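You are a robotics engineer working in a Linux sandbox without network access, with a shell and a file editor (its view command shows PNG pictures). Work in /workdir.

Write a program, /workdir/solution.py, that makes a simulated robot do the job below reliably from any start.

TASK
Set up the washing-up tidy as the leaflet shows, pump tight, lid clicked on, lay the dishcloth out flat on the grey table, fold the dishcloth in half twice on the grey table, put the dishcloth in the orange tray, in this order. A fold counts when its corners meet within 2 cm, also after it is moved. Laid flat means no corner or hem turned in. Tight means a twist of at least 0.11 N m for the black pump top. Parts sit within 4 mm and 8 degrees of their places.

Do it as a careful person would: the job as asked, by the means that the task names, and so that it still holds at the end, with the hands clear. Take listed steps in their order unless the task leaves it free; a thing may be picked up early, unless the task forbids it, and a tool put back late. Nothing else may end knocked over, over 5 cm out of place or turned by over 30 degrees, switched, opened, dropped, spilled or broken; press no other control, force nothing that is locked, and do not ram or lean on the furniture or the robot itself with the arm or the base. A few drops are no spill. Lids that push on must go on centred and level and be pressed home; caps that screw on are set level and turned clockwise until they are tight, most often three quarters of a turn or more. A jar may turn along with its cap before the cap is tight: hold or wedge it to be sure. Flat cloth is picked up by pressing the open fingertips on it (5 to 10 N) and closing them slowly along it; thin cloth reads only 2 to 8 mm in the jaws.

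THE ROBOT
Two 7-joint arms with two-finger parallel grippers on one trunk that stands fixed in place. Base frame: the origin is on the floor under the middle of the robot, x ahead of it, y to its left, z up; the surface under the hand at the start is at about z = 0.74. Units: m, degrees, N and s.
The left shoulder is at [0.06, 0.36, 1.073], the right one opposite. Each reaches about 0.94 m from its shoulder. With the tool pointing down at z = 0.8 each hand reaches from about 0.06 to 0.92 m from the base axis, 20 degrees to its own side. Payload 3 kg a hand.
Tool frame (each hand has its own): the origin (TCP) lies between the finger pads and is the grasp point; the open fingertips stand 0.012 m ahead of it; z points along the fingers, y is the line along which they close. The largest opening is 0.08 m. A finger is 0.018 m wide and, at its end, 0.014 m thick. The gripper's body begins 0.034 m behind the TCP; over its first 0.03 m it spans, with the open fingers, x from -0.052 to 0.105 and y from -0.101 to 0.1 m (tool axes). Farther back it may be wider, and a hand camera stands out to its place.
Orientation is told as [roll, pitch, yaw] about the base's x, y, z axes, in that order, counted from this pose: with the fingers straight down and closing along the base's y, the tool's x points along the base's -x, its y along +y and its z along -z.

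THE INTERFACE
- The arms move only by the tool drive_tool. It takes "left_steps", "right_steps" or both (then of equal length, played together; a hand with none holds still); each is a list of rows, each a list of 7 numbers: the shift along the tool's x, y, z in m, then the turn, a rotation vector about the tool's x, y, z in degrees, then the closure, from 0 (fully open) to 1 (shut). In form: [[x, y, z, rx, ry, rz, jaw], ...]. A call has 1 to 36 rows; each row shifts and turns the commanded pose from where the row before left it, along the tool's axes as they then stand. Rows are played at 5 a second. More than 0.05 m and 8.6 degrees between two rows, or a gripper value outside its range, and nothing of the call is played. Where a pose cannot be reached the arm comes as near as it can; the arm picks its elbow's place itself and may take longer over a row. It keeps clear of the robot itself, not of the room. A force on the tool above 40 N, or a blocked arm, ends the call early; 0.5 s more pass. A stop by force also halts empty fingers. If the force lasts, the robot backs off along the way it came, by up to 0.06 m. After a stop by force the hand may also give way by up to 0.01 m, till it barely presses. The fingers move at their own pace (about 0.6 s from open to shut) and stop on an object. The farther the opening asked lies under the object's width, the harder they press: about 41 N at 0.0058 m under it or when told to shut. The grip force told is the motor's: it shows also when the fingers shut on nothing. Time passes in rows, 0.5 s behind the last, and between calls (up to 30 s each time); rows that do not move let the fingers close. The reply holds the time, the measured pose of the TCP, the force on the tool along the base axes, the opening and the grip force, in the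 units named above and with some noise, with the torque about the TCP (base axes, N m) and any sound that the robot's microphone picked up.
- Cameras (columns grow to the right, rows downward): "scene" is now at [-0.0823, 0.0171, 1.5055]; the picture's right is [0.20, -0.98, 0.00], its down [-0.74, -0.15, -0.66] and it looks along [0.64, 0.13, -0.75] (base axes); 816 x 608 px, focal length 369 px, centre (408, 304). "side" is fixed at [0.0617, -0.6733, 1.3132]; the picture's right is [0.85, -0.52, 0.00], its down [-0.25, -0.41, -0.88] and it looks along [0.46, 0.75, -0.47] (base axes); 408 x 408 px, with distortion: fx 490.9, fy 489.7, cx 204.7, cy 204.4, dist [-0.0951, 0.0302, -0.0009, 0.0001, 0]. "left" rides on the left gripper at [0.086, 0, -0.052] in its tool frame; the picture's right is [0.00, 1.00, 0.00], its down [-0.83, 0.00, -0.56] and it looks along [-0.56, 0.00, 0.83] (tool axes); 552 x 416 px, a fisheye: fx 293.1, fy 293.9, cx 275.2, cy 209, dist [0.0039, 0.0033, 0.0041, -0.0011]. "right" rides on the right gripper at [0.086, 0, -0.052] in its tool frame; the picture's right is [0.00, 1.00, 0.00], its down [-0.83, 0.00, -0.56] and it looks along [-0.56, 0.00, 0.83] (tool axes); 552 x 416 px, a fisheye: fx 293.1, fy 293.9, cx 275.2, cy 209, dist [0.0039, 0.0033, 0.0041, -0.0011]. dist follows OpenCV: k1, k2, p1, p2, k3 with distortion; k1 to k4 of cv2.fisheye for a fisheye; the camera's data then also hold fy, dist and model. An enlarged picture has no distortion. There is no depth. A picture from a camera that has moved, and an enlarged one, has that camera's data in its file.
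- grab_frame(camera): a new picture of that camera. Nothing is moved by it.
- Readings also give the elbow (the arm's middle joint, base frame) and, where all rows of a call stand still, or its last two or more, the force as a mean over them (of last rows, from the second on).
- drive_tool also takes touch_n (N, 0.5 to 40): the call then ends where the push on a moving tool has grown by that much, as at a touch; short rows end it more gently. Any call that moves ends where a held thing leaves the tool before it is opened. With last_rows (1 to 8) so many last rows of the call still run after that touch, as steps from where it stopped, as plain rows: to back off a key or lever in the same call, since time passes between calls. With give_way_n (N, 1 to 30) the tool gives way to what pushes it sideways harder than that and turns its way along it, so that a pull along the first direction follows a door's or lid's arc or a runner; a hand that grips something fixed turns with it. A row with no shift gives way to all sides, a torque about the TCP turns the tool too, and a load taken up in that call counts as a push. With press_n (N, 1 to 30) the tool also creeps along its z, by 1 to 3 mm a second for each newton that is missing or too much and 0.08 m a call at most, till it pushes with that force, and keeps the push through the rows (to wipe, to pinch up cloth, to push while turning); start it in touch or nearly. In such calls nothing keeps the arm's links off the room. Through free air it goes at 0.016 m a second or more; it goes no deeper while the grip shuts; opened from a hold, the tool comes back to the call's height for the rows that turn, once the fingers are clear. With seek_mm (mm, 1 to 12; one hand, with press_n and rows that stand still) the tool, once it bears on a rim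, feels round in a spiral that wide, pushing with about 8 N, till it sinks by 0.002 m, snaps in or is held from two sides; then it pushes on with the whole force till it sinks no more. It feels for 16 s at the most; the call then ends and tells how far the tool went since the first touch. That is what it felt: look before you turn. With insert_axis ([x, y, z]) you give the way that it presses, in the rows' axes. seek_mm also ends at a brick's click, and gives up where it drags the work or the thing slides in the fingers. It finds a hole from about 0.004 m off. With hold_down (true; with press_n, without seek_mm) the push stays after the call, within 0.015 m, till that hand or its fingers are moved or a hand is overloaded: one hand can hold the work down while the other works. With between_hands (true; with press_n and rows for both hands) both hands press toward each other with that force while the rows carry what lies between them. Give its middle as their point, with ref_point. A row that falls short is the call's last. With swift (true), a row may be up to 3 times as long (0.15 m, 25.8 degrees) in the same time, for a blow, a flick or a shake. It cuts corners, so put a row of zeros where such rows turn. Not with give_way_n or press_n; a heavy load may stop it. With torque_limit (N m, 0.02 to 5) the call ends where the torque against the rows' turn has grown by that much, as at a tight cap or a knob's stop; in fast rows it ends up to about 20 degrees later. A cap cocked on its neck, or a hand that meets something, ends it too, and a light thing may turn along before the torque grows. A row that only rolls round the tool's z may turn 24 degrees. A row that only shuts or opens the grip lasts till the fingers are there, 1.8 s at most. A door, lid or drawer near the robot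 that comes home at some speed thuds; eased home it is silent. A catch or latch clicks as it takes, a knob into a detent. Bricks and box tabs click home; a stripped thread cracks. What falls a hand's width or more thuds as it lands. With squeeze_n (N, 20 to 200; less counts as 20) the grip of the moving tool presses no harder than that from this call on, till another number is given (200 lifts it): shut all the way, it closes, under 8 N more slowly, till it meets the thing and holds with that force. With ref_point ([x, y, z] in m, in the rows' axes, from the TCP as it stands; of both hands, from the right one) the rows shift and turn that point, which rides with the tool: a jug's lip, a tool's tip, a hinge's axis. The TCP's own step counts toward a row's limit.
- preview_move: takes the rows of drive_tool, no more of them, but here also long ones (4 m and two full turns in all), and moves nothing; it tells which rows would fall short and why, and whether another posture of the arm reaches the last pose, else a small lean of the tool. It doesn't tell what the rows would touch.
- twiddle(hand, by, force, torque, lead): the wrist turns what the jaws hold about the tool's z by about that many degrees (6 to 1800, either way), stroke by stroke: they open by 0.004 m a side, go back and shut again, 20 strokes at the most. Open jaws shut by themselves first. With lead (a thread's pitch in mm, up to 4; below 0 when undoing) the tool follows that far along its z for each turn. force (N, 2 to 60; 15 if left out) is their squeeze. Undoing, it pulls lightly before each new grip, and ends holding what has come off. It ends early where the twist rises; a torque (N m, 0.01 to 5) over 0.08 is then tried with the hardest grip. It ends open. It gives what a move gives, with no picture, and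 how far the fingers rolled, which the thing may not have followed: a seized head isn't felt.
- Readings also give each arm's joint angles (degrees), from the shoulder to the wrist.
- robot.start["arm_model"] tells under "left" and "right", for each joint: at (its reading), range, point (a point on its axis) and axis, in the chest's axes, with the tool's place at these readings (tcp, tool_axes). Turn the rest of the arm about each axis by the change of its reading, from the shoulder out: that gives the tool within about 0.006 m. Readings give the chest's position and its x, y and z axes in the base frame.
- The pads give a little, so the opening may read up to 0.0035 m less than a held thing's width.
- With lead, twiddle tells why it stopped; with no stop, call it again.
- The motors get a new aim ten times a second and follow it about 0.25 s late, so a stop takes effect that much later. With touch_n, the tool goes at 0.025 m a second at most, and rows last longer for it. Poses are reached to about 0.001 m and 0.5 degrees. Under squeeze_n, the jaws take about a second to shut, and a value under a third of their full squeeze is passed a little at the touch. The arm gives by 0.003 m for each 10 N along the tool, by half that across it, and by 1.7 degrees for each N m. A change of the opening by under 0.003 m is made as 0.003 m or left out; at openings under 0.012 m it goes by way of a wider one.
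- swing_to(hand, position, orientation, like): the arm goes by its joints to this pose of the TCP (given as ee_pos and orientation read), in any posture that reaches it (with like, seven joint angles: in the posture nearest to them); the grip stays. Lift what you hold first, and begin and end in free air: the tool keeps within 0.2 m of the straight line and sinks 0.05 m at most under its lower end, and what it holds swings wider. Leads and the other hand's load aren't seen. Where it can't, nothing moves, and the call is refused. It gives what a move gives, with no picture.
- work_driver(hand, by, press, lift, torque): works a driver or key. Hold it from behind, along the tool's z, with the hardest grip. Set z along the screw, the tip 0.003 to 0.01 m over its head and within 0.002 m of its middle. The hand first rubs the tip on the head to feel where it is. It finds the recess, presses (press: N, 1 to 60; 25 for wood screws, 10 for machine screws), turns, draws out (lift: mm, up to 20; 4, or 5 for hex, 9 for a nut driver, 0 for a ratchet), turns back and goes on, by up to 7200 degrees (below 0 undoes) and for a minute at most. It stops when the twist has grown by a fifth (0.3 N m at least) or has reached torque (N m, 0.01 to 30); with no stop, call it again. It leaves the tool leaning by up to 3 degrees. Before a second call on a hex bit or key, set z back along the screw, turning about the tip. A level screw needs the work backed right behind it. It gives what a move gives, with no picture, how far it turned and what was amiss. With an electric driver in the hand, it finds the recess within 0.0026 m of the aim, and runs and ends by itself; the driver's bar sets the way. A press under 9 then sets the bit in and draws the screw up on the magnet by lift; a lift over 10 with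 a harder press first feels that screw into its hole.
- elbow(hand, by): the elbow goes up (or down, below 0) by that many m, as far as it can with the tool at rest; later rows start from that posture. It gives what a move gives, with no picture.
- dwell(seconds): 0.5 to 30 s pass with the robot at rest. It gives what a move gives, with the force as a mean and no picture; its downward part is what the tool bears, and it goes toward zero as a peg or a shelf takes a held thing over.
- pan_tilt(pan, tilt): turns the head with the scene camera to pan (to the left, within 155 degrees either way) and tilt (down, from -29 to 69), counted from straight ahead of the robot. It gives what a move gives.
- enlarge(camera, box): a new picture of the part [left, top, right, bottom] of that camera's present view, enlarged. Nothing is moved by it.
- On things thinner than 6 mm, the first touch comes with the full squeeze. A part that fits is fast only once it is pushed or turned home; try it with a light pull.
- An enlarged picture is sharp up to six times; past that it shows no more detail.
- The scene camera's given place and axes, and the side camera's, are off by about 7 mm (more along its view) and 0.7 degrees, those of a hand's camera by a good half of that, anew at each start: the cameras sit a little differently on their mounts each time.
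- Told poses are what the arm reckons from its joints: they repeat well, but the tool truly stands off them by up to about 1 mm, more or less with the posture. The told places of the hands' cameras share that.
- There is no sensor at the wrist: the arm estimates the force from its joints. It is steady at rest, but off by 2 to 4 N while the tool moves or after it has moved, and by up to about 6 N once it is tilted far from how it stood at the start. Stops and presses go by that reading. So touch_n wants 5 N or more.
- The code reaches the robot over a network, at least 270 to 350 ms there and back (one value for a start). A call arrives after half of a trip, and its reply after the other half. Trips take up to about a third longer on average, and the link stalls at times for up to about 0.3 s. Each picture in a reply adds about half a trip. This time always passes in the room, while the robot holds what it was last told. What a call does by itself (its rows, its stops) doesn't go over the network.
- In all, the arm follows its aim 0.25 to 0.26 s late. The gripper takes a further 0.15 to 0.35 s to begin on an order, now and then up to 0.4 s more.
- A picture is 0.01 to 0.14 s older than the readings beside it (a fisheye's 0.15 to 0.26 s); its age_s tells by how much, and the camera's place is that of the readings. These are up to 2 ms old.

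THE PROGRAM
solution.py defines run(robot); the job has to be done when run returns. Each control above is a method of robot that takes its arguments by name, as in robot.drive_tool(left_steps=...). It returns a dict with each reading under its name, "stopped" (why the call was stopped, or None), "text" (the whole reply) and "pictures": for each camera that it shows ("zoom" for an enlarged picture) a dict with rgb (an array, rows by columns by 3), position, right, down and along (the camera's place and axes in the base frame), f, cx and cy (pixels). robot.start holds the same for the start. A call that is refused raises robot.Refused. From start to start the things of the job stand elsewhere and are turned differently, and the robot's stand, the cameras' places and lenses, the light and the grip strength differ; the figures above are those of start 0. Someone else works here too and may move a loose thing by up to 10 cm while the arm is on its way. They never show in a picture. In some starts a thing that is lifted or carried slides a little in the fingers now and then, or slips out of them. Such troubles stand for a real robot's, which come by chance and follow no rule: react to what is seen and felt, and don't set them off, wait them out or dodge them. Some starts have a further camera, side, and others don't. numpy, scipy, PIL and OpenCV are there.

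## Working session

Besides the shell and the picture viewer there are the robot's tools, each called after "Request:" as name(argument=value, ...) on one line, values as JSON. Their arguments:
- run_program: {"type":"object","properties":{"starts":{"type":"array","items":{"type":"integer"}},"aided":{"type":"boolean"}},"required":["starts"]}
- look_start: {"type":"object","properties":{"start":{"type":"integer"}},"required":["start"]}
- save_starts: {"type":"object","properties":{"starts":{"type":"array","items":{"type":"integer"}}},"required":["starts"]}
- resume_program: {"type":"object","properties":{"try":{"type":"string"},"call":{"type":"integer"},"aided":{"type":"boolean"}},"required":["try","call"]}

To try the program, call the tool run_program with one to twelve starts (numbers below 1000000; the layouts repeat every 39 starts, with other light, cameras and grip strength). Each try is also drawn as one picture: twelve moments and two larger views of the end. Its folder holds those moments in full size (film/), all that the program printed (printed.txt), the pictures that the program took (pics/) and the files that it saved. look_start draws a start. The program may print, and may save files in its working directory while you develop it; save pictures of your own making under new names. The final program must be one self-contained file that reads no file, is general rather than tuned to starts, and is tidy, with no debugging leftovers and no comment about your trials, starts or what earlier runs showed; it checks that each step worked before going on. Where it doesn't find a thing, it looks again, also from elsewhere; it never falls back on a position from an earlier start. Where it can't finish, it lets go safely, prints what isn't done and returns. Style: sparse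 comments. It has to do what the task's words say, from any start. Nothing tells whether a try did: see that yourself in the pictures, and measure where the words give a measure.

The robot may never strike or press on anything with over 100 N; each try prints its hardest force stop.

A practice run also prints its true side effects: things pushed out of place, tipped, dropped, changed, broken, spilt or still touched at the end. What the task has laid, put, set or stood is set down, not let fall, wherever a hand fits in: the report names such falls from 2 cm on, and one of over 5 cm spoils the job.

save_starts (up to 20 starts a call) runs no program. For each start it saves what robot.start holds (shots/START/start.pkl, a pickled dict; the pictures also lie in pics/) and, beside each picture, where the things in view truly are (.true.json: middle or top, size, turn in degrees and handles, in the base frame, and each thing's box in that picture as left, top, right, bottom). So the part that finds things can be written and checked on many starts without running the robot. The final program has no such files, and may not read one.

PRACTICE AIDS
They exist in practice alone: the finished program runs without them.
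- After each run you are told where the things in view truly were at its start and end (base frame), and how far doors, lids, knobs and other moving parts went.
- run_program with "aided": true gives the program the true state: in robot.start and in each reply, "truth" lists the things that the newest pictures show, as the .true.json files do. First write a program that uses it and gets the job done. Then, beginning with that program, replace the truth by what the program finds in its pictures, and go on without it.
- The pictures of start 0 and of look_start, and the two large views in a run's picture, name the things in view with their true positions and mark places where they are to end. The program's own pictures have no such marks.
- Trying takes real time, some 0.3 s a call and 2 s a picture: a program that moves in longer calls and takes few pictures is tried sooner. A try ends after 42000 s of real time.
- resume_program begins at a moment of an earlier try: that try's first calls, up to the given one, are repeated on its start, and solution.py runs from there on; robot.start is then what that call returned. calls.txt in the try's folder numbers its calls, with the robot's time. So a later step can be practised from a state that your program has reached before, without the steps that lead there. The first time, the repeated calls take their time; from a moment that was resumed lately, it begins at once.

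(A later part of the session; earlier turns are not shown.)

```bash
cd /workdir; cat src/a_core.py
```

```text
"""Sets up the washing-up tidy, lays the dishcloth flat, folds it twice and puts it in the tray."""
from collections import namedtuple

import cv2
import numpy as np
from scipy import ndimage
from scipy.optimize import least_squares
from scipy.spatial.transform import Rotation

TABLE = 0.74
UP = np.array([0.0, 0.0, 1.0])
OPEN = 0.08
GIVE = 0.00045  # m per N that the arm yields downward


class Trouble(Exception):
    """A step did not work out."""


# ---------------------------------------------------------------- geometry

def vec(*parts):
    return np.hstack(parts).astype(float)


def norm(v):
    return np.linalg.norm(v, axis=-1)


def unit(v):
    return v / np.maximum(norm(v), 1e-12)[..., None]


def wrap(angle, period=360.0):
    return (angle + period / 2) % period - period / 2


def heading(angle):
    a = np.radians(angle)
    return np.stack([np.cos(a), np.sin(a), np.zeros_like(a)], -1)


def bearing(v):
    return np.degrees(np.arctan2(v[..., 1], v[..., 0]))


def at_height(p, z):
    return vec(p[:2], z)


def spin(rotvec):
    return Rotation.from_rotvec(rotvec, degrees=True).as_matrix()


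def spin_of(matrix):
    return Rotation.from_matrix(matrix).as_rotvec(degrees=True)


def tool_axes(yaw, pitch=0.0, roll=0.0):
    return Rotation.from_euler('xyz', [roll, pitch, yaw], degrees=True).as_matrix() * [-1, 1, -1]


def apply(matrix, v):
    return (matrix @ v[..., None])[..., 0]


def spins(rotvecs):
    return spin(rotvecs.reshape(-1, 3)).reshape(rotvecs.shape + (3,))


def lattice(*ranges):
    return np.stack(np.meshgrid(*ranges, indexing='ij'), -1).reshape(-1, len(ranges))


def balls(points, radius=0.0):
    points = np.atleast_2d(points)
    return np.c_[points, np.full(len(points), radius)]


# ---------------------------------------------------------------- obstacles

def box(centre, size, axes=np.eye(3)):
    def distance(points):
        d = np.abs((points - centre) @ axes) - np.asarray(size) / 2
        return norm(np.maximum(d, 0)) + np.minimum(d.max(-1), 0)
    return distance


def cylinder(foot, axis, radius, low, high):
    def distance(points):
        d = points - foot
        along = d @ axis
        across = np.sqrt(np.maximum((d * d).sum(-1) - along ** 2, 0)) - radius
        beyond = np.maximum(low - along, along - high)
        return np.hypot(np.maximum(across, 0), np.maximum(beyond, 0)) + np.minimum(np.maximum(across, beyond), 0)
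    return distance


def half_space(point, normal):
    return lambda points: (points - point) @ normal


def cluster(spheres):
    def distance(points):
        squares = (points ** 2).sum(-1)[..., None] - 2 * points @ spheres[:, :3].T + (spheres[:, :3] ** 2).sum(-1)
        return (np.sqrt(np.maximum(squares, 0)) - spheres[:, 3]).min(-1)
    return distance


def clearance(solids, spheres):
    """Least distance of each set of spheres (..., n, 4) from the solids."""
    least = np.full(spheres.shape[:-2], 1.0)
    for solid in solids:
        least = np.minimum(least, (solid(spheres[..., :3]) - spheres[..., 3]).min(-1))
    return least


def separation(first, second):
    """Least distance between two sets of spheres (..., n, 4)."""
    a, b = first[..., :3], second[..., :3]
    squares = (a ** 2).sum(-1)[..., :, None] - 2 * a @ np.swapaxes(b, -1, -2) + (b ** 2).sum(-1)[..., None, :]
    return (np.sqrt(np.maximum(squares, 0)) - first[..., :, None, 3] - second[..., None, :, 3]).min((-1, -2))


def carried(spheres, pos, axes):
    centres = spheres[:, :3] @ np.swapaxes(axes, -1, -2) + pos[..., None, :]
    return np.concatenate([centres, np.broadcast_to(spheres[:, 3:], centres.shape[:-1] + (1,))], -1)


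def finger_spheres(gap):
    outline = [(0, 0.012), (0.014, 0.012), (0, -0.002), (0.016, -0.002), (0.021, -0.014), (0.027, -0.027)]
    return balls([(x, side * (gap / 2 + y), z) for side in (-1, 1) for x in (-0.009, 0, 0.009) for y, z in outline])


PALM = np.vstack([
    balls(lattice([-0.012, 0.012], np.linspace(-0.093, 0.093, 15), [-0.043]), 0.009),
    balls(lattice([0], np.linspace(-0.082, 0.082, 7), [-0.062, -0.09]), 0.022),
    balls(lattice([-0.043], [-0.008, 0.008], [-0.051, -0.073]), 0.01),
    balls([(0.094, 0, -0.062)], 0.021),
    balls(np.linspace((0.03, 0, -0.09), (0.075, 0, -0.07), 5), 0.009),
    balls(lattice([0], [0], [-0.125, -0.155, -0.2]), 0.046),
    balls(lattice([0], [-0.075, 0.075], [-0.13]), 0.026)])
HULL = np.vstack([PALM[PALM[:, 3] > 0.02], balls(lattice([0], [-0.035, 0, 0.035], [-0.012]), 0.025), balls((-0.038, 0, -0.062), 0.019)])


# ---------------------------------------------------------------- kinematics

class Chain:
    """Kinematics of one arm, for many postures at once (angles in degrees)."""

    def __init__(self, model, chest, chest_axes, side):
        frame = np.array(chest_axes, float).T
        self.at = np.array(model['at'], float)
        self.low, self.high = np.array(model['range'], float).T
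        self.points = np.array(model['point']) @ frame.T + chest
        self.axes = unit(np.array(model['axis']) @ frame.T)
        self.tcp = frame @ model['tcp'] + chest
        self.tool = Rotation.from_matrix(frame @ np.array(model['tool_axes']).T).as_matrix()
        shoulder, _, upper, elbow, wrist, _, last = self.points
        ahead = self.axes[4] * np.sign(self.axes[4] @ (wrist - elbow))
        inward = -side * self.axes[5]
        self.flesh = {
            2: np.vstack([balls(np.linspace(shoulder, upper, 4)[1:], 0.075), balls(elbow + side * 0.05 * self.axes[3], 0.066)]),
            3: np.vstack([balls(elbow - side * 0.05 * self.axes[3], 0.066), balls(wrist - 0.37 * ahead, 0.07)]),
            4: np.vstack([balls([wrist - d * ahead for d in (0.3, 0.24)], 0.064),
                          balls([wrist - d * ahead + s * inward for d, s in ((0.18, 0.04), (0.12, 0.07), (0.06, 0.08), (0, 0.07))], 0.052)]),
            5: np.vstack([balls(np.linspace(wrist, last - 0.145 * self.tool[:, 2], 3), 0.054), balls(last - 0.045 * self.tool[:, 2], 0.05)])}

    def links(self, q):
        turn, shift, frames = np.eye(3), np.zeros(3), []
        for i in range(7):
            a = np.radians(q[..., i] - self.at[i])[..., None, None]
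            k = np.cross(np.eye(3), self.axes[i])
            step = np.eye(3) + np.sin(a) * k + (1 - np.cos(a)) * (k @ k)
            shift = shift + apply(turn, self.points[i] - step @ self.points[i])
            turn = turn @ step
            frames.append((turn, shift))
        return frames

    def pose(self, q):
        turn, shift = self.links(q)[-1]
        return turn @ self.tcp + shift, turn @ self.tool

    def spheres(self, q):
        frames = self.links(q)
        return np.concatenate([carried(s, frames[i][1], frames[i][0]) for i, s in self.flesh.items()], -2)

    def approach(self, q, pos, axes, rounds, swivel=None):
        """Least joint motion toward the pose; with swivel, the elbow goes that far out of the arm's upright plane."""
        for _ in range(rounds):
            frames = self.links(q)
            points = np.stack([turn @ p + shift for (turn, shift), p in zip(frames, self.points)], -2)
            hinges = np.stack([turn @ a for (turn, _), a in zip(frames, self.axes)], -2)
            turn, shift = frames[-1]
            now = turn @ self.tcp + shift
            twist = 0.5 * np.cross(turn @ self.tool, axes, axis=-2).sum(-1)
            error = np.concatenate([pos - now, 0.3 * twist], -1)
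            slope = np.concatenate([np.cross(hinges, now[..., None, :] - points), 0.3 * hinges], -1)
            if swivel is not None:
                across = unit(np.cross(UP, points[..., 4, :] - self.points[0]))
                out = ((points[..., 3, :] - self.points[0]) * across).sum(-1)
                lever = (np.cross(hinges, points[..., 3:4, :] - points) * across[..., None, :]).sum(-1) * (np.arange(7) < 3)
                error = np.concatenate([error, 0.3 * (swivel - out)[..., None]], -1)
                slope = np.concatenate([slope, 0.3 * lever[..., None]], -1)
            damped = np.swapaxes(slope, -1, -2) @ slope + 2e-5 * np.eye(error.shape[-1])
            step = np.degrees(slope @ np.linalg.solve(damped, error[..., None]))[..., 0]
            q = q + step / np.maximum(np.abs(step).max(-1, keepdims=True) / 25, 1)
        return q

    def solve(self, pos, axes, swivel):
        wrist = pos - 0.207 * axes[..., 2] - self.points[0]
        q = np.zeros(pos.shape[:-1] + (7,)) + [0, 0, 0, 120, 0, 60, 0]
        q[..., 0] = bearing(wrist) * self.axes[0, 2]
        q[..., 1] = np.interp(norm(wrist[..., :2]), [0.3, 0.55, 0.8], [-35, 5, 65])
        q[..., 3] = np.interp(norm(wrist), [0.3, 0.55, 0.8], [165, 125, 45])
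        for _ in range(2):
            turn, _ = self.links(q)[-1]
            now = turn @ self.tool
            rest = np.swapaxes(now, -1, -2) @ axes
            roll = np.degrees(np.arctan2(rest[..., 1, 0] - rest[..., 0, 1], rest[..., 0, 0] + rest[..., 1, 1]))
            q[..., 6] += roll * np.sign(self.axes[6] @ self.tool[:, 2])
            q = self.approach(q, pos, axes, 9, swivel)
        middle = (self.low + self.high) / 2
        return self.approach(middle + wrap(q - middle), pos, axes, 3)

    def follow(self, q, positions, axes):
        """Postures along a path (first index), and for each step whether the arm gets there in comfort."""
        path = []
        for p, a in zip(positions, axes):
            q = self.approach(q, p, a, 3)
            path.append(q)
        path = np.array(path)
        p, a = self.pose(path)
        reached = (norm(p - positions) < 0.001) & (np.abs(a - axes).max((-1, -2)) < 0.01)
        return path, reached & (self.leeway(path) > 3) & (path[..., 3] > 30)

    def leeway(self, q):
        return np.minimum(q - self.low, self.high - q).min(-1)


# ---------------------------------------------------------------- the robot

Pose = namedtuple('Pose', 'pos axes')
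Station = namedtuple('Station', 'cost pos axes above q room tag')


class Hand:
    def __init__(self, body, name, side):
        start = body.robot.start
        self.body, self.name, self.side = body, name, side
        self.chain = Chain(start['arm_model'][name], np.array(start['chest position']), start['chest axes'], side)
        self.load = np.zeros((0, 4))
        self.read(start)
        self.aim = Pose(self.pos, self.axes)
        self.jaw = 1.0 if start[name + '_grasp_force'] > 5 else float(np.clip(1 - self.gap / OPEN, 0, 1))

    def read(self, reply):
        if self.name + '_ee_pos' in reply:
            self.pos, angles, self.force, self.torque, self.q = (
                np.array(reply[f'{self.name}_{key}'], float) for key in ('ee_pos', 'orientation', 'ft_force', 'ft_torque', 'joint angles'))
            self.axes = tool_axes(*angles[::-1])
            self.gap = reply[self.name + '_finger_gap']

    @property
    def other(self):
        return self.body.right if self.side > 0 else self.body.left

    def spheres(self, q, load=None):
        load = self.load if load is None else load
        own = np.vstack([PALM, finger_spheres(self.gap), load])
        return np.concatenate([self.chain.spheres(q), carried(own, *self.chain.pose(q))], -2)

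    def hull(self, q):
        return np.concatenate([self.chain.spheres(q), carried(HULL, *self.chain.pose(q))], -2)

    def bulk(self):
        return cluster(self.hull(self.q))

    def stations(self, options, solids, gap, rise, margin=0.003, load=None, near=(), alone=False, keep=40):
        """Ranks tool poses (pos, axes, cost, tag) that can be reached straight down from `rise` above.

        The solids in `near` only have to clear the palm and the arm.
        """
        pos, axes, cost = (np.array([o[i] for o in options], float) for i in range(3))
        fingers = finger_spheres(gap) if load is None else np.vstack([finger_spheres(gap), load])
        solids, near, mate = list(solids), list(near), [] if alone else [self.other.bulk()]
        room = clearance(solids + near, carried(PALM, pos, axes))
        for share in (0, 0.15, 0.4, 1):
            ok = room > margin
            lifted = pos[ok] + share * rise * UP
            room[ok] = np.minimum(room[ok], clearance(solids, carried(fingers, lifted, axes[ok])))
            if share:
                room[ok] = np.minimum(room[ok], clearance(solids + near, carried(PALM, lifted, axes[ok])))
        wrist = norm(pos - 0.207 * axes[..., 2] - self.chain.points[0])
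        usable = np.flatnonzero((room > margin) & (wrist < 0.81))
        order = usable[np.argsort((cost + crowding(room))[usable])]
        found = []
        for first in range(0, len(order), keep):
            swivels = -self.side * np.array([0, 0.07, 0.15, -0.07])
            index = np.repeat(order[first:first + keep], len(swivels))
            swivel = np.tile(swivels, len(index) // len(swivels))
            heights = np.linspace(0, rise, 2 + int(rise / 0.03))[:, None, None] * UP
            q = self.chain.solve(pos[index], axes[index], swivel)
            path, fine = self.chain.follow(q, pos[index] + heights, np.broadcast_to(axes[index], (len(heights),) + axes[index].shape))
            arm_room = clearance(solids + near + mate, self.chain.spheres(path)).min(0)
            hand_room = clearance(mate, carried(PALM, pos[index] + heights, axes[index])).min(0)
            strain = (np.maximum(15 - self.chain.leeway(path).min(0), 0) / 10 + np.maximum(12 - np.abs(path[..., 5]).min(0), 0) / 6
                      + np.maximum(45 - path[..., 3].min(0), 0) / 15 + np.abs(path[-1] - self.q).max(-1) / 300 + (q[:, 2] / 90) ** 2)
            total = cost[index] + crowding(room[index]) + crowding(np.minimum(arm_room, hand_room) / 2) + strain
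            for k in np.flatnonzero(fine.all(0) & (arm_room > margin + 0.003) & (hand_room > 0.01)):
                i = index[k]
                found.append(Station(total[k], pos[i], axes[i], pos[i] + rise * UP, path[-1, k], room[i], options[i][3]))
            if len(found) > 5:
                break
        return sorted(found, key=lambda s: s.cost)

    def swing_room(self, start, end, solids, level):
        """Clearance of a move by the joints, or -1 if it strays or tips what is held."""
        q = np.linspace(start, end, 3 + int(np.abs(end - start).max() / 4))
        pos, axes = self.chain.pose(q)
        line = np.linspace(pos[0], pos[-1], 20)
        stray = norm(pos[:, None] - line).min(1).max() > 0.17 or pos[:, 2].min() < min(pos[0, 2], pos[-1, 2]) - 0.04
        if stray or (level and (axes[:, 2] @ axes[0, 2]).min() < np.cos(np.radians(level))):
            return -1
        room = clearance(solids, self.spheres(q))
        needed = np.minimum(np.minimum(room[0] + 0.002 * np.arange(len(q)), room[-1] + 0.002 * np.arange(len(q))[::-1]) - 0.003, 0.025)
        return (room - needed).min()

    def route(self, goal, solids, level=None):
        solids = list(solids) + [self.other.bulk()]
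        if self.swing_room(self.q, goal, solids, level) > 0:
            return [goal]
        (start_pos, start_axes), (end_pos, end_axes) = self.chain.pose(self.q), self.chain.pose(goal)
        random = np.random.default_rng(0)
        for attempt in range(60):
            count = 1 + attempt % 3
            shares = (np.arange(count) + random.uniform(0.2, 0.8, count) if attempt > 2 else np.arange(count) + 0.5) / count
            q = self.q + shares[:, None] * (goal - self.q)
            pos = start_pos + shares[:, None] * (end_pos - start_pos)
            pos = pos + [0, -0.03 * self.side, 0.03] + random.uniform(-1, 1, (count, 3)) * min(0.004 * attempt, 0.12) + 0.002 * attempt * UP
            axes = self.chain.pose(q)[1]
            if level:
                lean = np.cross(apply(axes, start_axes[2]), UP)
                axes = spin(np.degrees(np.arcsin(np.clip(norm(lean), 0, 1)))[:, None] * unit(lean)) @ axes
            q = self.chain.approach(q, pos, axes, 8)
            stops = [self.q, *q, goal]
            if self.chain.leeway(q).min() > 3 and all(self.swing_room(a, b, solids, level) > 0 for a, b in zip(stops, stops[1:])):
                return stops[1:]
        return None

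    def swing(self, stations, solids, level=None):
        """Goes above the first of the stations to which there is a free way."""
        for station in stations[:8]:
            route = self.route(station.q, solids, level)
            if route is None:
                continue
            try:
                for q in route:
                    pos, axes = (station.above, station.axes) if q is route[-1] else self.chain.pose(q)
                    angles = Rotation.from_matrix(axes * [-1, 1, -1]).as_euler('xyz', degrees=True)
                    reply = self.body.call('swing_to', hand=self.name, position=pos.tolist(), orientation=angles.tolist(), like=q.tolist())
                    self.aim = Pose(self.pos, self.axes) if reply['stopped'] else Pose(pos, axes)
                    if reply['stopped']:
                        raise Trouble(f'the {self.name} arm was stopped: {reply["stopped"]}')
                return station
            except self.body.robot.Refused as e:
                log('   REFUSED', e)  #DEV
                continue
        raise Trouble(f'there is no free way for the {self.name} arm')

    def park(self, solids):
        pos = vec(0.4, 0.36 * self.side, 1.1)
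        if norm(self.pos - pos) > 0.03:
            self.swing(self.stations([(pos, tool_axes(yaw), abs(yaw) / 50, None) for yaw in (0, -20, 20)], solids, self.gap, 0.0), solids)

    def rows(self, poses):
        rows = []
        for pos, axes, jaw in poses:
            rows.append([*((pos - self.aim.pos) @ self.aim.axes).tolist(), *spin_of(self.aim.axes.T @ axes).tolist(), float(jaw)])
            self.aim, self.jaw = Pose(pos, axes), float(jaw)
        return rows

    def resync(self, stopped, pressed):
        """Rows count from the commanded pose, which stops and presses shift."""
        if stopped:
            self.aim = Pose(self.pos, self.axes)
        elif pressed:
            self.aim = Pose(self.pos - GIVE * self.force[2] * UP, self.aim.axes)
        elif norm(self.force) < 7 and (norm(self.aim.pos - self.pos) > 0.005 or norm(spin_of(self.aim.axes @ self.axes.T)) > 1.5):
            self.aim = Pose(self.pos, self.axes)

    def path(self, pos=None, axes=None, step=0.03, turn=7.0, count=1, start=None):
        start = start or self.aim
        shift = np.zeros(3) if pos is None else pos - start[0]
        rotvec = np.zeros(3) if axes is None else spin_of(axes @ start[1].T)
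        count = int(max(count, np.ceil(norm(shift) / step), np.ceil(norm(rotvec) / turn)))
        return [(start[0] + s * shift, spin(s * rotvec) @ start[1], self.jaw) for s in np.arange(1, count + 1) / count]

    def move(self, pos=None, axes=None, step=0.03, turn=7.0, count=1, **options):
        return self.body.play({self: self.path(pos, axes, step, turn, count)}, **options)

    def set_gap(self, gap, **options):
        self.jaw = float(np.clip(1 - gap / OPEN, 0, 1))
        return self.move(**options)

    def press(self, force, rows, **options):
        return self.move(count=rows, press_n=force, insert_axis=(-UP @ self.axes).tolist(), **options)


def crowding(room):
    return 3 * np.exp(-np.maximum(room, 0) / 0.007)


class Body:
    def __init__(self, robot):
        self.robot = robot
        self.left, self.right = Hand(self, 'left', 1), Hand(self, 'right', -1)
        self.heard = ''

    def call(self, control, **arguments):
        reply = getattr(self.robot, control)(**arguments)
        self.left.read(reply)
        self.right.read(reply)
        self.heard += str(reply.get('heard') or '')
        trace(self, control, arguments, reply)  #DEV
        return reply

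    def play(self, paths, **options):
        rows = {hand.name + '_steps': hand.rows(poses) for hand, poses in paths.items()}
        for first in range(0, len(next(iter(rows.values()))), 36):
            reply = self.call('drive_tool', **{key: r[first:first + 36] for key, r in rows.items()}, **options)
            if reply['stopped']:
                break
        for hand in paths:
            hand.resync(reply['stopped'], 'press_n' in options)
        return reply
```

```bash
cd /workdir; cat src/f_tidy.py; cat src/b_room.py
```

```text
# ---------------------------------------------------------------- setting up the tidy

YAWS = np.arange(-180, 180, 10.0)
RISE = 0.12
PROBES = np.array(sorted((0.0013 * (i * heading(0) + j * heading(60)) for i, j in lattice(range(-4, 5), range(-4, 5))), key=lambda p: norm(p * (1, 1.3, 0))))[1:31]


def holder_of(name):
    return STACKED[name][0] if name in STACKED else 'base'


def tool_on(pose, grip):
    return Pose(on(pose, grip.pos), pose.axes @ grip.axes)


def collar_yaws(pump):
    level = bearing(np.cross(UP, pump.axes[:, 2]) @ pump.axes) + 90
    return (level, level + 180) if lies(pump) else YAWS[np.abs(wrap(YAWS, 180)) <= 40]


class Tidy:
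    """The left hand sets up the tidy. A grip is the tool's pose in the frame of the part."""

    def __init__(self, body, room, eyes):
        self.body, self.room, self.eyes, self.hand = body, room, eyes, body.left
        self.origin, self.failures = None, 0

    def set_up(self):
        for name in PARTS:
            self.insist(self.fit, name)
            if name == 'pump':
                self.insist(self.screw_down)
        self.insist(self.click_lid)

    def insist(self, step, *arguments):
        for self.failures in range(6):
            try:
                return step(*arguments)
            except Trouble as trouble:
                log('TROUBLE', trouble)  #DEV
                self.withdraw()
                if self.failures == 5:
                    raise trouble
                self.eyes.survey()

    def withdraw(self):
        """Sets down what is held where it came from, lets go and lifts the hand."""
        hand = self.hand
        if self.origin and hand.gap > 0.003:
            hand.move(at_height(hand.pos, max(hand.pos[2], TABLE + 0.17)))
            hand.swing([self.origin], self.room.solids())
            self.lower(self.origin.pos, 0.01)
        self.let_go()
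        hand.move(at_height(hand.pos, max(hand.pos[2], TABLE + 0.2)), step=0.02)

    def reach(self, pos, axes=None):
        if self.hand.move(pos, axes, touch_n=8)['stopped']:
            raise Trouble('something is in the way')

    def lower(self, pos, slowly):
        """Goes down till the held part bears; gives how far above `pos` that is."""
        if not self.hand.move(pos + slowly * UP, touch_n=8)['stopped']:
            self.hand.move(pos - 0.006 * UP, touch_n=6, step=0.005)
        log('   short by %.4f' % (self.hand.pos[2] - pos[2]))  #DEV
        return self.hand.pos[2] - pos[2]

    def feel_in(self, pos, rim):
        """Tries places round `pos`, lifting in between so as to drag nothing, till the part goes into its seat."""
        hand = self.hand
        level = hand.pos[2]
        for offset in PROBES @ spin(bearing(hand.axes[:, 1]) * UP - 90 * UP).T:
            stops = [at_height(hand.aim.pos, level + 0.0025)] + [at_height(pos + offset, level + z) for z in (0.0025, 0.0025, 0, -0.0025, -0.005, -0.007)]
            self.body.play({hand: [(stop, hand.aim.axes, hand.jaw) for stop in stops]}, touch_n=6)
            if hand.pos[2] < level - min(0.4 * rim, 0.004):
                return self.lower(pos + offset, min(hand.pos[2] - pos[2], 0.004))
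        return level - pos[2]

    def let_go(self):
        """Opens a little; at the height of the pump, wide enough to clear its spout."""
        hand = self.hand
        hand.move(hand.pos + 0.0005 * UP)
        hand.set_gap(OPEN if hand.pos[2] > TABLE + 0.1 else min(hand.gap + 0.011, OPEN))
        self.origin, hand.load = None, np.zeros((0, 4))

    def picks(self, name, grips, width):
        pose = self.room.things[name]
        options = [(*tool_on(pose, grip), 0, grip) for grip in grips]
        return self.hand.stations(options, self.room.solids(name), width + 0.02, RISE, 0.0015, near=solids_of(name, pose))

    def puts(self, name, grip):
        room, holder, seat = self.room, holder_of(name), self.room.seat(name)
        options = [(*tool_on(upright(seat, yaw), grip), 0, grip) for yaw in YAWS]
        gap, rise = (OPEN, 0.09) if name == 'pump' else (PARTS[name].width + 0.008, TABLE + 0.12 - seat[2])
        return self.hand.stations(options, room.solids(name, holder), gap, rise, 0.0015, near=solids_of(holder, room.things[holder]))

    def plan(self, name):
        """Stations at the part with a grip that also serves at its seat, and how awkward the best is."""
        pose, part, best = self.room.things[name], PARTS[name], (99, None)
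        for rank, lean in enumerate((45, 55, 35, 65) if lies(pose) else (0, 10, 20, 30, 40, 50, 60)):
            for pitch, height in lattice(list({lean, -lean}), part.grips):
                extra = rank + 30 * (height - part.grips[0])
                if extra + 0.5 > best[0]:
                    continue
                if name in ('dish', 'lid', 'pump') and not lies(pose):
                    height += 0.009 * np.sin(np.radians(lean)) + 0.004 * (name == 'pump')
                picks = self.picks(name, [Pose(height * UP, tool_axes(yaw, pitch)) for yaw in (collar_yaws(pose) if name == 'pump' else YAWS)], part.width)
                puts = picks and self.puts(name, picks[0].tag)
                if puts and extra + picks[0].cost + puts[0].cost < best[0]:
                    best = extra + picks[0].cost + puts[0].cost, picks
                    log('PLAN', name, round(best[0], 1), pitch, round(height, 4), 'room %.4f %.4f' % (picks[0].room, puts[0].room))  #DEV
        return best

    def pick(self, name, stations, width):
        hand, room = self.hand, self.room
        if not stations:
            raise Trouble(f'the {name} cannot be reached')
        hand.set_gap(width + 0.02)
        station = hand.swing(stations, room.solids())
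        self.reach(station.pos + 0.07 * UP)
        grip = station.tag
        pos, axes = tool_on(self.eyes.confirm(name, self.eyes.look(wide=True), room.things[name], turn=10 * (name == 'pump')), grip)
        hand.move(pos + 0.06 * UP, axes)
        self.reach(pos)
        hand.set_gap(0)
        log('   gap', hand.gap)  #DEV
        if abs(hand.gap + 0.0013 - width) > 0.0035:
            raise Trouble(f'the grip on the {name} has missed')
        self.origin = station._replace(pos=pos, axes=axes, above=pos + RISE * UP)
        hand.load = spheres_of(name, Pose(-grip.pos @ grip.axes, grip.axes.T))
        del room.things[name]
        if hand.move(pos + RISE * UP, step=0.02)['stopped'] or hand.gap < width - 0.008:
            raise Trouble(f'the {name} has slipped')
        return grip

    def fit(self, name):
        hand, room, part = self.hand, self.room, PARTS[name]
        if norm(room.things[name].pos - room.seat(name)) < 0.004:
            return room.fitted.append(name)
        cost, stations = self.plan(name)
        if lies(room.things[name]) and cost > 8 + 3 * self.failures:
            self.lay_pump_free()
            cost, stations = self.plan(name)
        grip = self.pick(name, stations, part.width)
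        station = hand.swing(self.puts(name, grip), room.solids(), level=None if name == 'pump' else 12)
        if hand.gap < part.width - 0.008:
            raise Trouble(f'the {name} has slipped')
        seat = self.find_seat(name)
        pos, room.offered, self.body.heard = seat + grip.pos, name, ''
        hand.move(at_height(pos, hand.aim.pos[2]))
        short = self.lower(pos, part.rim + 0.006)
        if 0.55 * part.rim < short < part.rim + 0.008:
            short = self.feel_in(pos, part.rim)
        if short > 0.55 * part.rim:
            raise Trouble(f'the {name} does not go into its place')
        if name in ('pump', 'lid'):
            hand.press(*((8, 5) if name == 'pump' else (21, 10)))
        self.let_go()
        room.things[name] = upright(at_height(hand.pos, seat[2]), bearing((hand.axes @ grip.axes.T)[:, 0]))
        hand.move(at_height(hand.pos, station.above[2]))
        self.eyes.confirm(name, self.eyes.look(wide=True), room.things[name], 0.004, 15 * (name == 'pump'), 0.6)
        room.fitted.append(name)

    def find_seat(self, name):
        room, holder, sight = self.room, holder_of(name), self.eyes.look(wide=True)
        if holder != 'base':
            seen = self.eyes.confirm(holder, sight, room.things[holder], share=0.7)
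            if name != 'pump' or norm(seen.pos - room.things[holder].pos) > 0.005:
                room.things[holder] = seen
            return room.seat(name)
        room.move_base(self.eyes.confirm('base', sight, room.things['base'], turn=5, share=0.7))
        well, fit = settle(name + ' well', [sight], upright(at_height(room.seat(name), TABLE)), 0.002)
        told(name + ' well', well, fit, upright(at_height(room.seat(name), TABLE)))  #DEV
        return well.pos + WELL_FLOOR * UP if fit > 0.35 else room.seat(name)

    def lay_pump_free(self):
        """A pump that cannot be taken as needed is taken in any other way and laid down in the open."""
        hand, room = self.hand, self.room
        pump = room.things['pump']
        top = bearing(UP @ pump.axes)
        holds = {0.034: [Pose(COLLAR * UP + 0.004 * heading(top), tool_axes(yaw, pitch)) for yaw in collar_yaws(pump) for pitch in range(-120, 121, 15)],
                 0.04: [Pose(0.07 * UP + 0.0165 * side + shift * np.cross(side, UP), np.c_[np.cross(side, axis), axis, -side])
                        for side in heading(top + np.arange(-30, 31, 15)) for axis in (UP, -UP) for shift in (0, 0.005, -0.005)],
                 0.006: [Pose(z * UP + 0.003 * side, spin(pitch * np.cross(side, UP)) @ np.c_[axis, np.cross(axis, side), -side])
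                         for side in heading(top + np.arange(-30, 31, 15)) for axis in (UP, -UP) for z in (0.03, 0.015) for pitch in (0, 17, -17, 35)]}
        choices = [(self.picks('pump', [g for g in grips if (pump.axes @ g.axes)[2, 2] < -0.75], width), width) for width, grips in holds.items()]
        stations, width = min(choices, key=lambda c: c[0][0].cost + 2 * (c[1] < 0.01) if c[0] else 99)
        grip = self.pick('pump', stations, width)
        solids = room.solids()[1:]
        spots = lattice(room.front + np.arange(0.09, 0.33, 0.035), room.wall - np.arange(0.13, 0.5, 0.04), np.arange(0, 360, 30))
        poses = [lying(spot, spot[2], np.sign(pump.axes[2, 1]), False) for spot in spots]
        again = [(*tool_on(pose, Pose(0.062 * UP, tool_axes(yaw, pitch))), 0, pose) for pose in poses
                 if clearance(solids, spheres_of('pump', pose)) > 0.015 for yaw in collar_yaws(pose) for pitch in (45, -45)]
        again = hand.stations(again, room.solids(), 0.054, RISE, 0.0015, keep=150) if again else []
        options = [(*tool_on(s.tag, grip), s.cost + crowding(clearance(solids, spheres_of('pump', s.tag)) / 4), grip) for s in again]
        station = hand.swing(hand.stations(options, solids, width + 0.015, RISE) if options else [], room.solids())
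        log('PLAN relay', width, station.pos, round(station.cost, 1))  #DEV
        self.lower(station.pos, 0.008)
        self.let_go()
        hand.move(station.above)
        self.eyes.survey()

    def plan_strokes(self):
        """Stations at the pump from which the hand can turn it clockwise by a quarter turn."""
        hand, room = self.hand, self.room
        pos = room.things['pump'].pos + 0.065 * UP
        solids, best = room.solids('pump', 'bottle'), (99, None)
        turns = spin(np.r_[0:-91:-10][:, None] * UP)[:, None]
        for rank, pitch in enumerate((0, 15, -15, 30, -30)):
            stations = best[0] > rank + 1 and hand.stations([(pos, tool_axes(yaw, pitch), 0, None) for yaw in YAWS], solids, OPEN, 0.07)
            if not stations:
                continue
            axes = turns @ np.array([s.axes for s in stations])
            q, fine = hand.chain.follow(np.array([s.q for s in stations]), np.broadcast_to(pos, axes.shape[:-1]), axes)
            space = np.minimum(clearance(solids, carried(np.vstack([PALM, finger_spheres(OPEN)]), pos, axes)), clearance(solids, hand.chain.spheres(q)) / 2).min(0)
            cost = (np.array([s.cost for s in stations]) + rank + crowding(space) + 99 * ((space < 0.002) | ~fine.all(0))
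                    + np.maximum(15 - hand.chain.leeway(q).min(0), 0) / 5 + np.maximum(45 - q[..., 3].min(0), 0) / 10)
            if cost.min() < best[0]:
                best = cost.min(), [stations[i] for i in np.argsort(cost) if cost[i] < 99]
                log('PLAN strokes', round(best[0], 1), pitch, round(bearing(-best[1][0].axes[:, 0])))  #DEV
        if not best[1]:
            raise Trouble('there is no room to turn the pump')
        return best[1]

    def stroke(self, station, most, force=0, parts=1):
        """Grips the collar clear of the spout and turns it clockwise by up to `most`; gives the angle and the mean twist."""
        hand, pump = self.hand, self.room.things['pump']
        grip, notch = at_height(pump.pos, station.pos[2]), 2.5
        fingers = np.vstack([finger_spheres(gap) for gap in (0.034, 0.046, 0.058)] + [PALM])
        free = clearance(solids_of('pump', pump)[-1:], carried(fingers, grip, spin(np.arange(0, 360, notch)[:, None] * UP) @ station.axes)) > 0.001
        late = lambda turned: next((n for n in range(36) if free[turned - n]), 99)
        most = max(round(most / notch), 1)
        if late(0) > 36:
            raise Trouble('the spout is in the way')
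        turn = notch * max(range(1, min(36 - late(0), most) + 1), key=lambda n: 1.01 * n - late(n) * (n < most))
        way = hand.path(grip + 0.012 * UP, spin(-notch * late(0) * UP) @ station.axes, turn=8.4)
        self.body.play({hand: way + hand.path(grip, start=way[-1])})
        hand.set_gap(0)
        if abs(hand.gap - 0.033) > 0.003:
            raise Trouble('the grip on the pump has missed')
        way, twists = hand.path(grip - GIVE * force * UP, count=2), []
        for _ in range(parts):
            way += hand.path(axes=spin(-turn / parts * UP) @ hand.aim.axes, turn=8.4, start=way[-1] if way else None)
            if self.body.play({hand: way})['stopped']:
                raise Trouble('the pump jams')
            way, twists = [], twists + [hand.torque[2]]
        log('   stroke late %.0f turn %.0f force %.0f twist %.2f z %.4f' % (notch * late(0), turn, hand.force[2], np.mean(twists), hand.pos[2]))  #DEV
        self.room.things['pump'] = Pose(pump.pos, spin(-turn * UP) @ pump.axes)
        self.body.play({hand: [(grip, hand.aim.axes, 1), (grip, hand.aim.axes, 0)]})
        return turn, np.mean(twists)

    def find_pump(self, station):
        """Looks at the pump on the bottle; gives how far its spout is anticlockwise of where the leaflet shows it."""
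        room = self.room
        self.hand.move(station.above, station.axes, turn=8.4)
        sight = self.eyes.look(wide=True)
        pump = self.eyes.confirm('pump', sight, room.things['pump'], 0.005, 60)
        if norm(pump.pos - room.things['pump'].pos) < 0.004:
            pump = Pose(room.things['pump'].pos, pump.axes)
        room.things['base'] = self.eyes.confirm('base', sight, room.things['base'], turn=8, share=0.5)
        room.things.update(pump=pump, bottle=upright(at_height(pump.pos, TABLE + WELL_FLOOR)))
        return wrap(bearing(pump.axes[:, 0]) - bearing(room.things['base'].axes[:, 0]) + 90)

    def screw_down(self):
        """Pressed into its well, the bottle holds against the twist; unpressed, it turns along till the spout points right."""
        self.hand.set_gap(OPEN)
        station = self.hand.swing(self.plan_strokes(), self.room.solids())
        self.find_pump(station)
        turned = 0
        while turned < 600:
            turned += self.stroke(station, 90, 10 if turned < 400 else 22)[0]
        for force in (29, 32, 34):
            twist = self.stroke(station, 45, force, 6)[1] - self.stroke(station, 45, 0, 6)[1]
            log('   twist %.2f' % twist)  #DEV
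            if twist > 0.12:
                break
        for _ in range(3):
            rest = self.find_pump(station)
            log('   spout off %.0f' % rest)  #DEV
            if abs(rest) < 6:
                break
            rest %= 360
            while rest > 1.5:
                rest -= self.stroke(station, rest)[0]

    def click_lid(self):
        hand, room = self.hand, self.room
        for force in (30, 35):
            if 'snap' in self.body.heard:
                return
            hand.set_gap(0.012)
            options = [(room.things['lid'].pos + 0.029 * UP, tool_axes(yaw, pitch), abs(pitch) / 10, None) for yaw in YAWS for pitch in (0, 15, -15, 30, -30)]
            station = hand.swing(hand.stations(options, room.solids('lid', 'tin'), 0.012, 0.07), room.solids())
            lid = self.eyes.confirm('lid', self.eyes.look(wide=True), room.things['lid'], share=0.6)
            self.lower(lid.pos + 0.029 * UP, 0.01)
            hand.press(force, 12)
            hand.move(station.above)
# ---------------------------------------------------------------- the things

# Round parts as stacked cylinders (radius, from, to) on their own z axis; the pump's spout lies along its x.
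ROUND = {
    'bottle': [(0.025, 0, 0.076), (0.02, 0.076, 0.082), (0.013, 0.082, 0.0993)],
    'dish': [(0.028, 0, 0.028)],
    'brush': [(0.0235, 0, 0.03), (0.016, 0.03, 0.064)],
    'tin': [(0.022, 0, 0.075)],
    'lid': [(0.0225, 0, 0.017)],
    'pump': [(0.003, 0, 0.05), (0.017, 0.05, 0.066), (0.01, 0.066, 0.09)]}
BOXES = {'base': (0.216, 0.08, 0.022), 'block': (0.048, 0.048, 0.056), 'tray': (0.19, 0.24, 0.022)}
WELLS = {'bottle': (-0.07, 0.026), 'dish': (0.0, 0.029), 'tin': (0.07, 0.023)}
STACKED = {'pump': ('bottle', 0.04), 'brush': ('dish', 0.004), 'lid': ('tin', 0.069)}
# In the leaflet's order: the heights to grip each part at, its width there, and how much higher it stands on the rim of its seat.
Part = namedtuple('Part', 'grips width rim')
PARTS = {'bottle': Part((0.069, 0.074), 0.05, 0.016), 'pump': Part((0.062,), 0.034, 0.0095), 'dish': Part((0.029,), 0.056, 0.016),
         'brush': Part((0.052,), 0.032, 0.024), 'tin': Part((0.052, 0.062), 0.044, 0.016), 'lid': Part((0.0185,), 0.045, 0.006)}
WELL_FLOOR = 0.006
COLLAR = 0.058


def upright(pos, yaw=0.0):
    return Pose(np.array(pos, float), spin(yaw * UP))


def on(pose, local):
    return pose.pos + np.asarray(local, float) @ pose.axes.T


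def solids_of(name, pose):
    if name in BOXES:
        return [box(on(pose, UP * BOXES[name][2] / 2), BOXES[name], pose.axes)]
    solids = [cylinder(pose.pos, pose.axes[:, 2], *part) for part in ROUND[name]]
    if name == 'pump':
        solids.append(box(on(pose, (0.02, 0, 0.086)), (0.028, 0.008, 0.008), pose.axes))
    return solids


def spheres_of(name, pose):
    rims = [(r * np.cos(a), r * np.sin(a), z) for r, *ends in ROUND[name] for z in ends for a in np.arange(8) * np.pi / 4]
    return balls(on(pose, rims), 0.002)


class Room:
    """What is known of where things are. The table stands square to the robot, between a wall on the left and a counter."""

    def __init__(self):
        self.things, self.fitted, self.offered = {}, [], None
        self.front, self.wall = 0.24, 0.53
        self.cloth = np.zeros((0, 4))

    def solids(self, *without):
        solids = [half_space(TABLE * UP, UP), half_space(vec(0, self.wall, 0), vec(0, -1, 0)),
                  half_space(vec(self.front + 0.71, 0, 0), vec(-1, 0, 0)),
                  box(vec(self.front + 0.4, self.wall - 1.4, 0.5), (0.9, 1.0, 0.86)),
                  box(vec(-0.03, 0, TABLE / 2), (0.36, 1.1, TABLE)), cylinder(vec(-0.15, 0, 0), UP, 0.1, 0, 1.7)]
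        if 'base' not in self.things:
            return solids + [box(vec(0.7, 0.1, TABLE), (0.9, 1.2, 0.25)), box(vec(0.9, 0.3, TABLE), (0.4, 0.8, 0.56))]
        # The leaflet leans back from a line behind the base.
        foot = max(self.front + 0.45, on(self.things['base'], lattice([-0.108, 0.108], [-0.04, 0.04], [0]))[:, 0].max())
        solids.append(box(vec(foot + 0.096, self.wall - 0.29, TABLE + 0.1325), (0.012, 0.58, 0.335), spin([0, 36, 0])))
        if len(self.cloth) and 'cloth' not in without:
            solids.append(cluster(self.cloth))
        return solids + [s for name, pose in self.things.items() if name not in without for s in solids_of(name, pose)]

    def seat(self, name):
        if name in WELLS:
            return on(self.things['base'], (WELLS[name][0], 0, WELL_FLOOR))
        holder, height = STACKED[name]
        return self.things[holder].pos + height * UP

    def move_base(self, pose):
        self.things['base'] = pose
        for name in self.fitted:
            self.things[name] = Pose(self.seat(name), self.things[name].axes)
```

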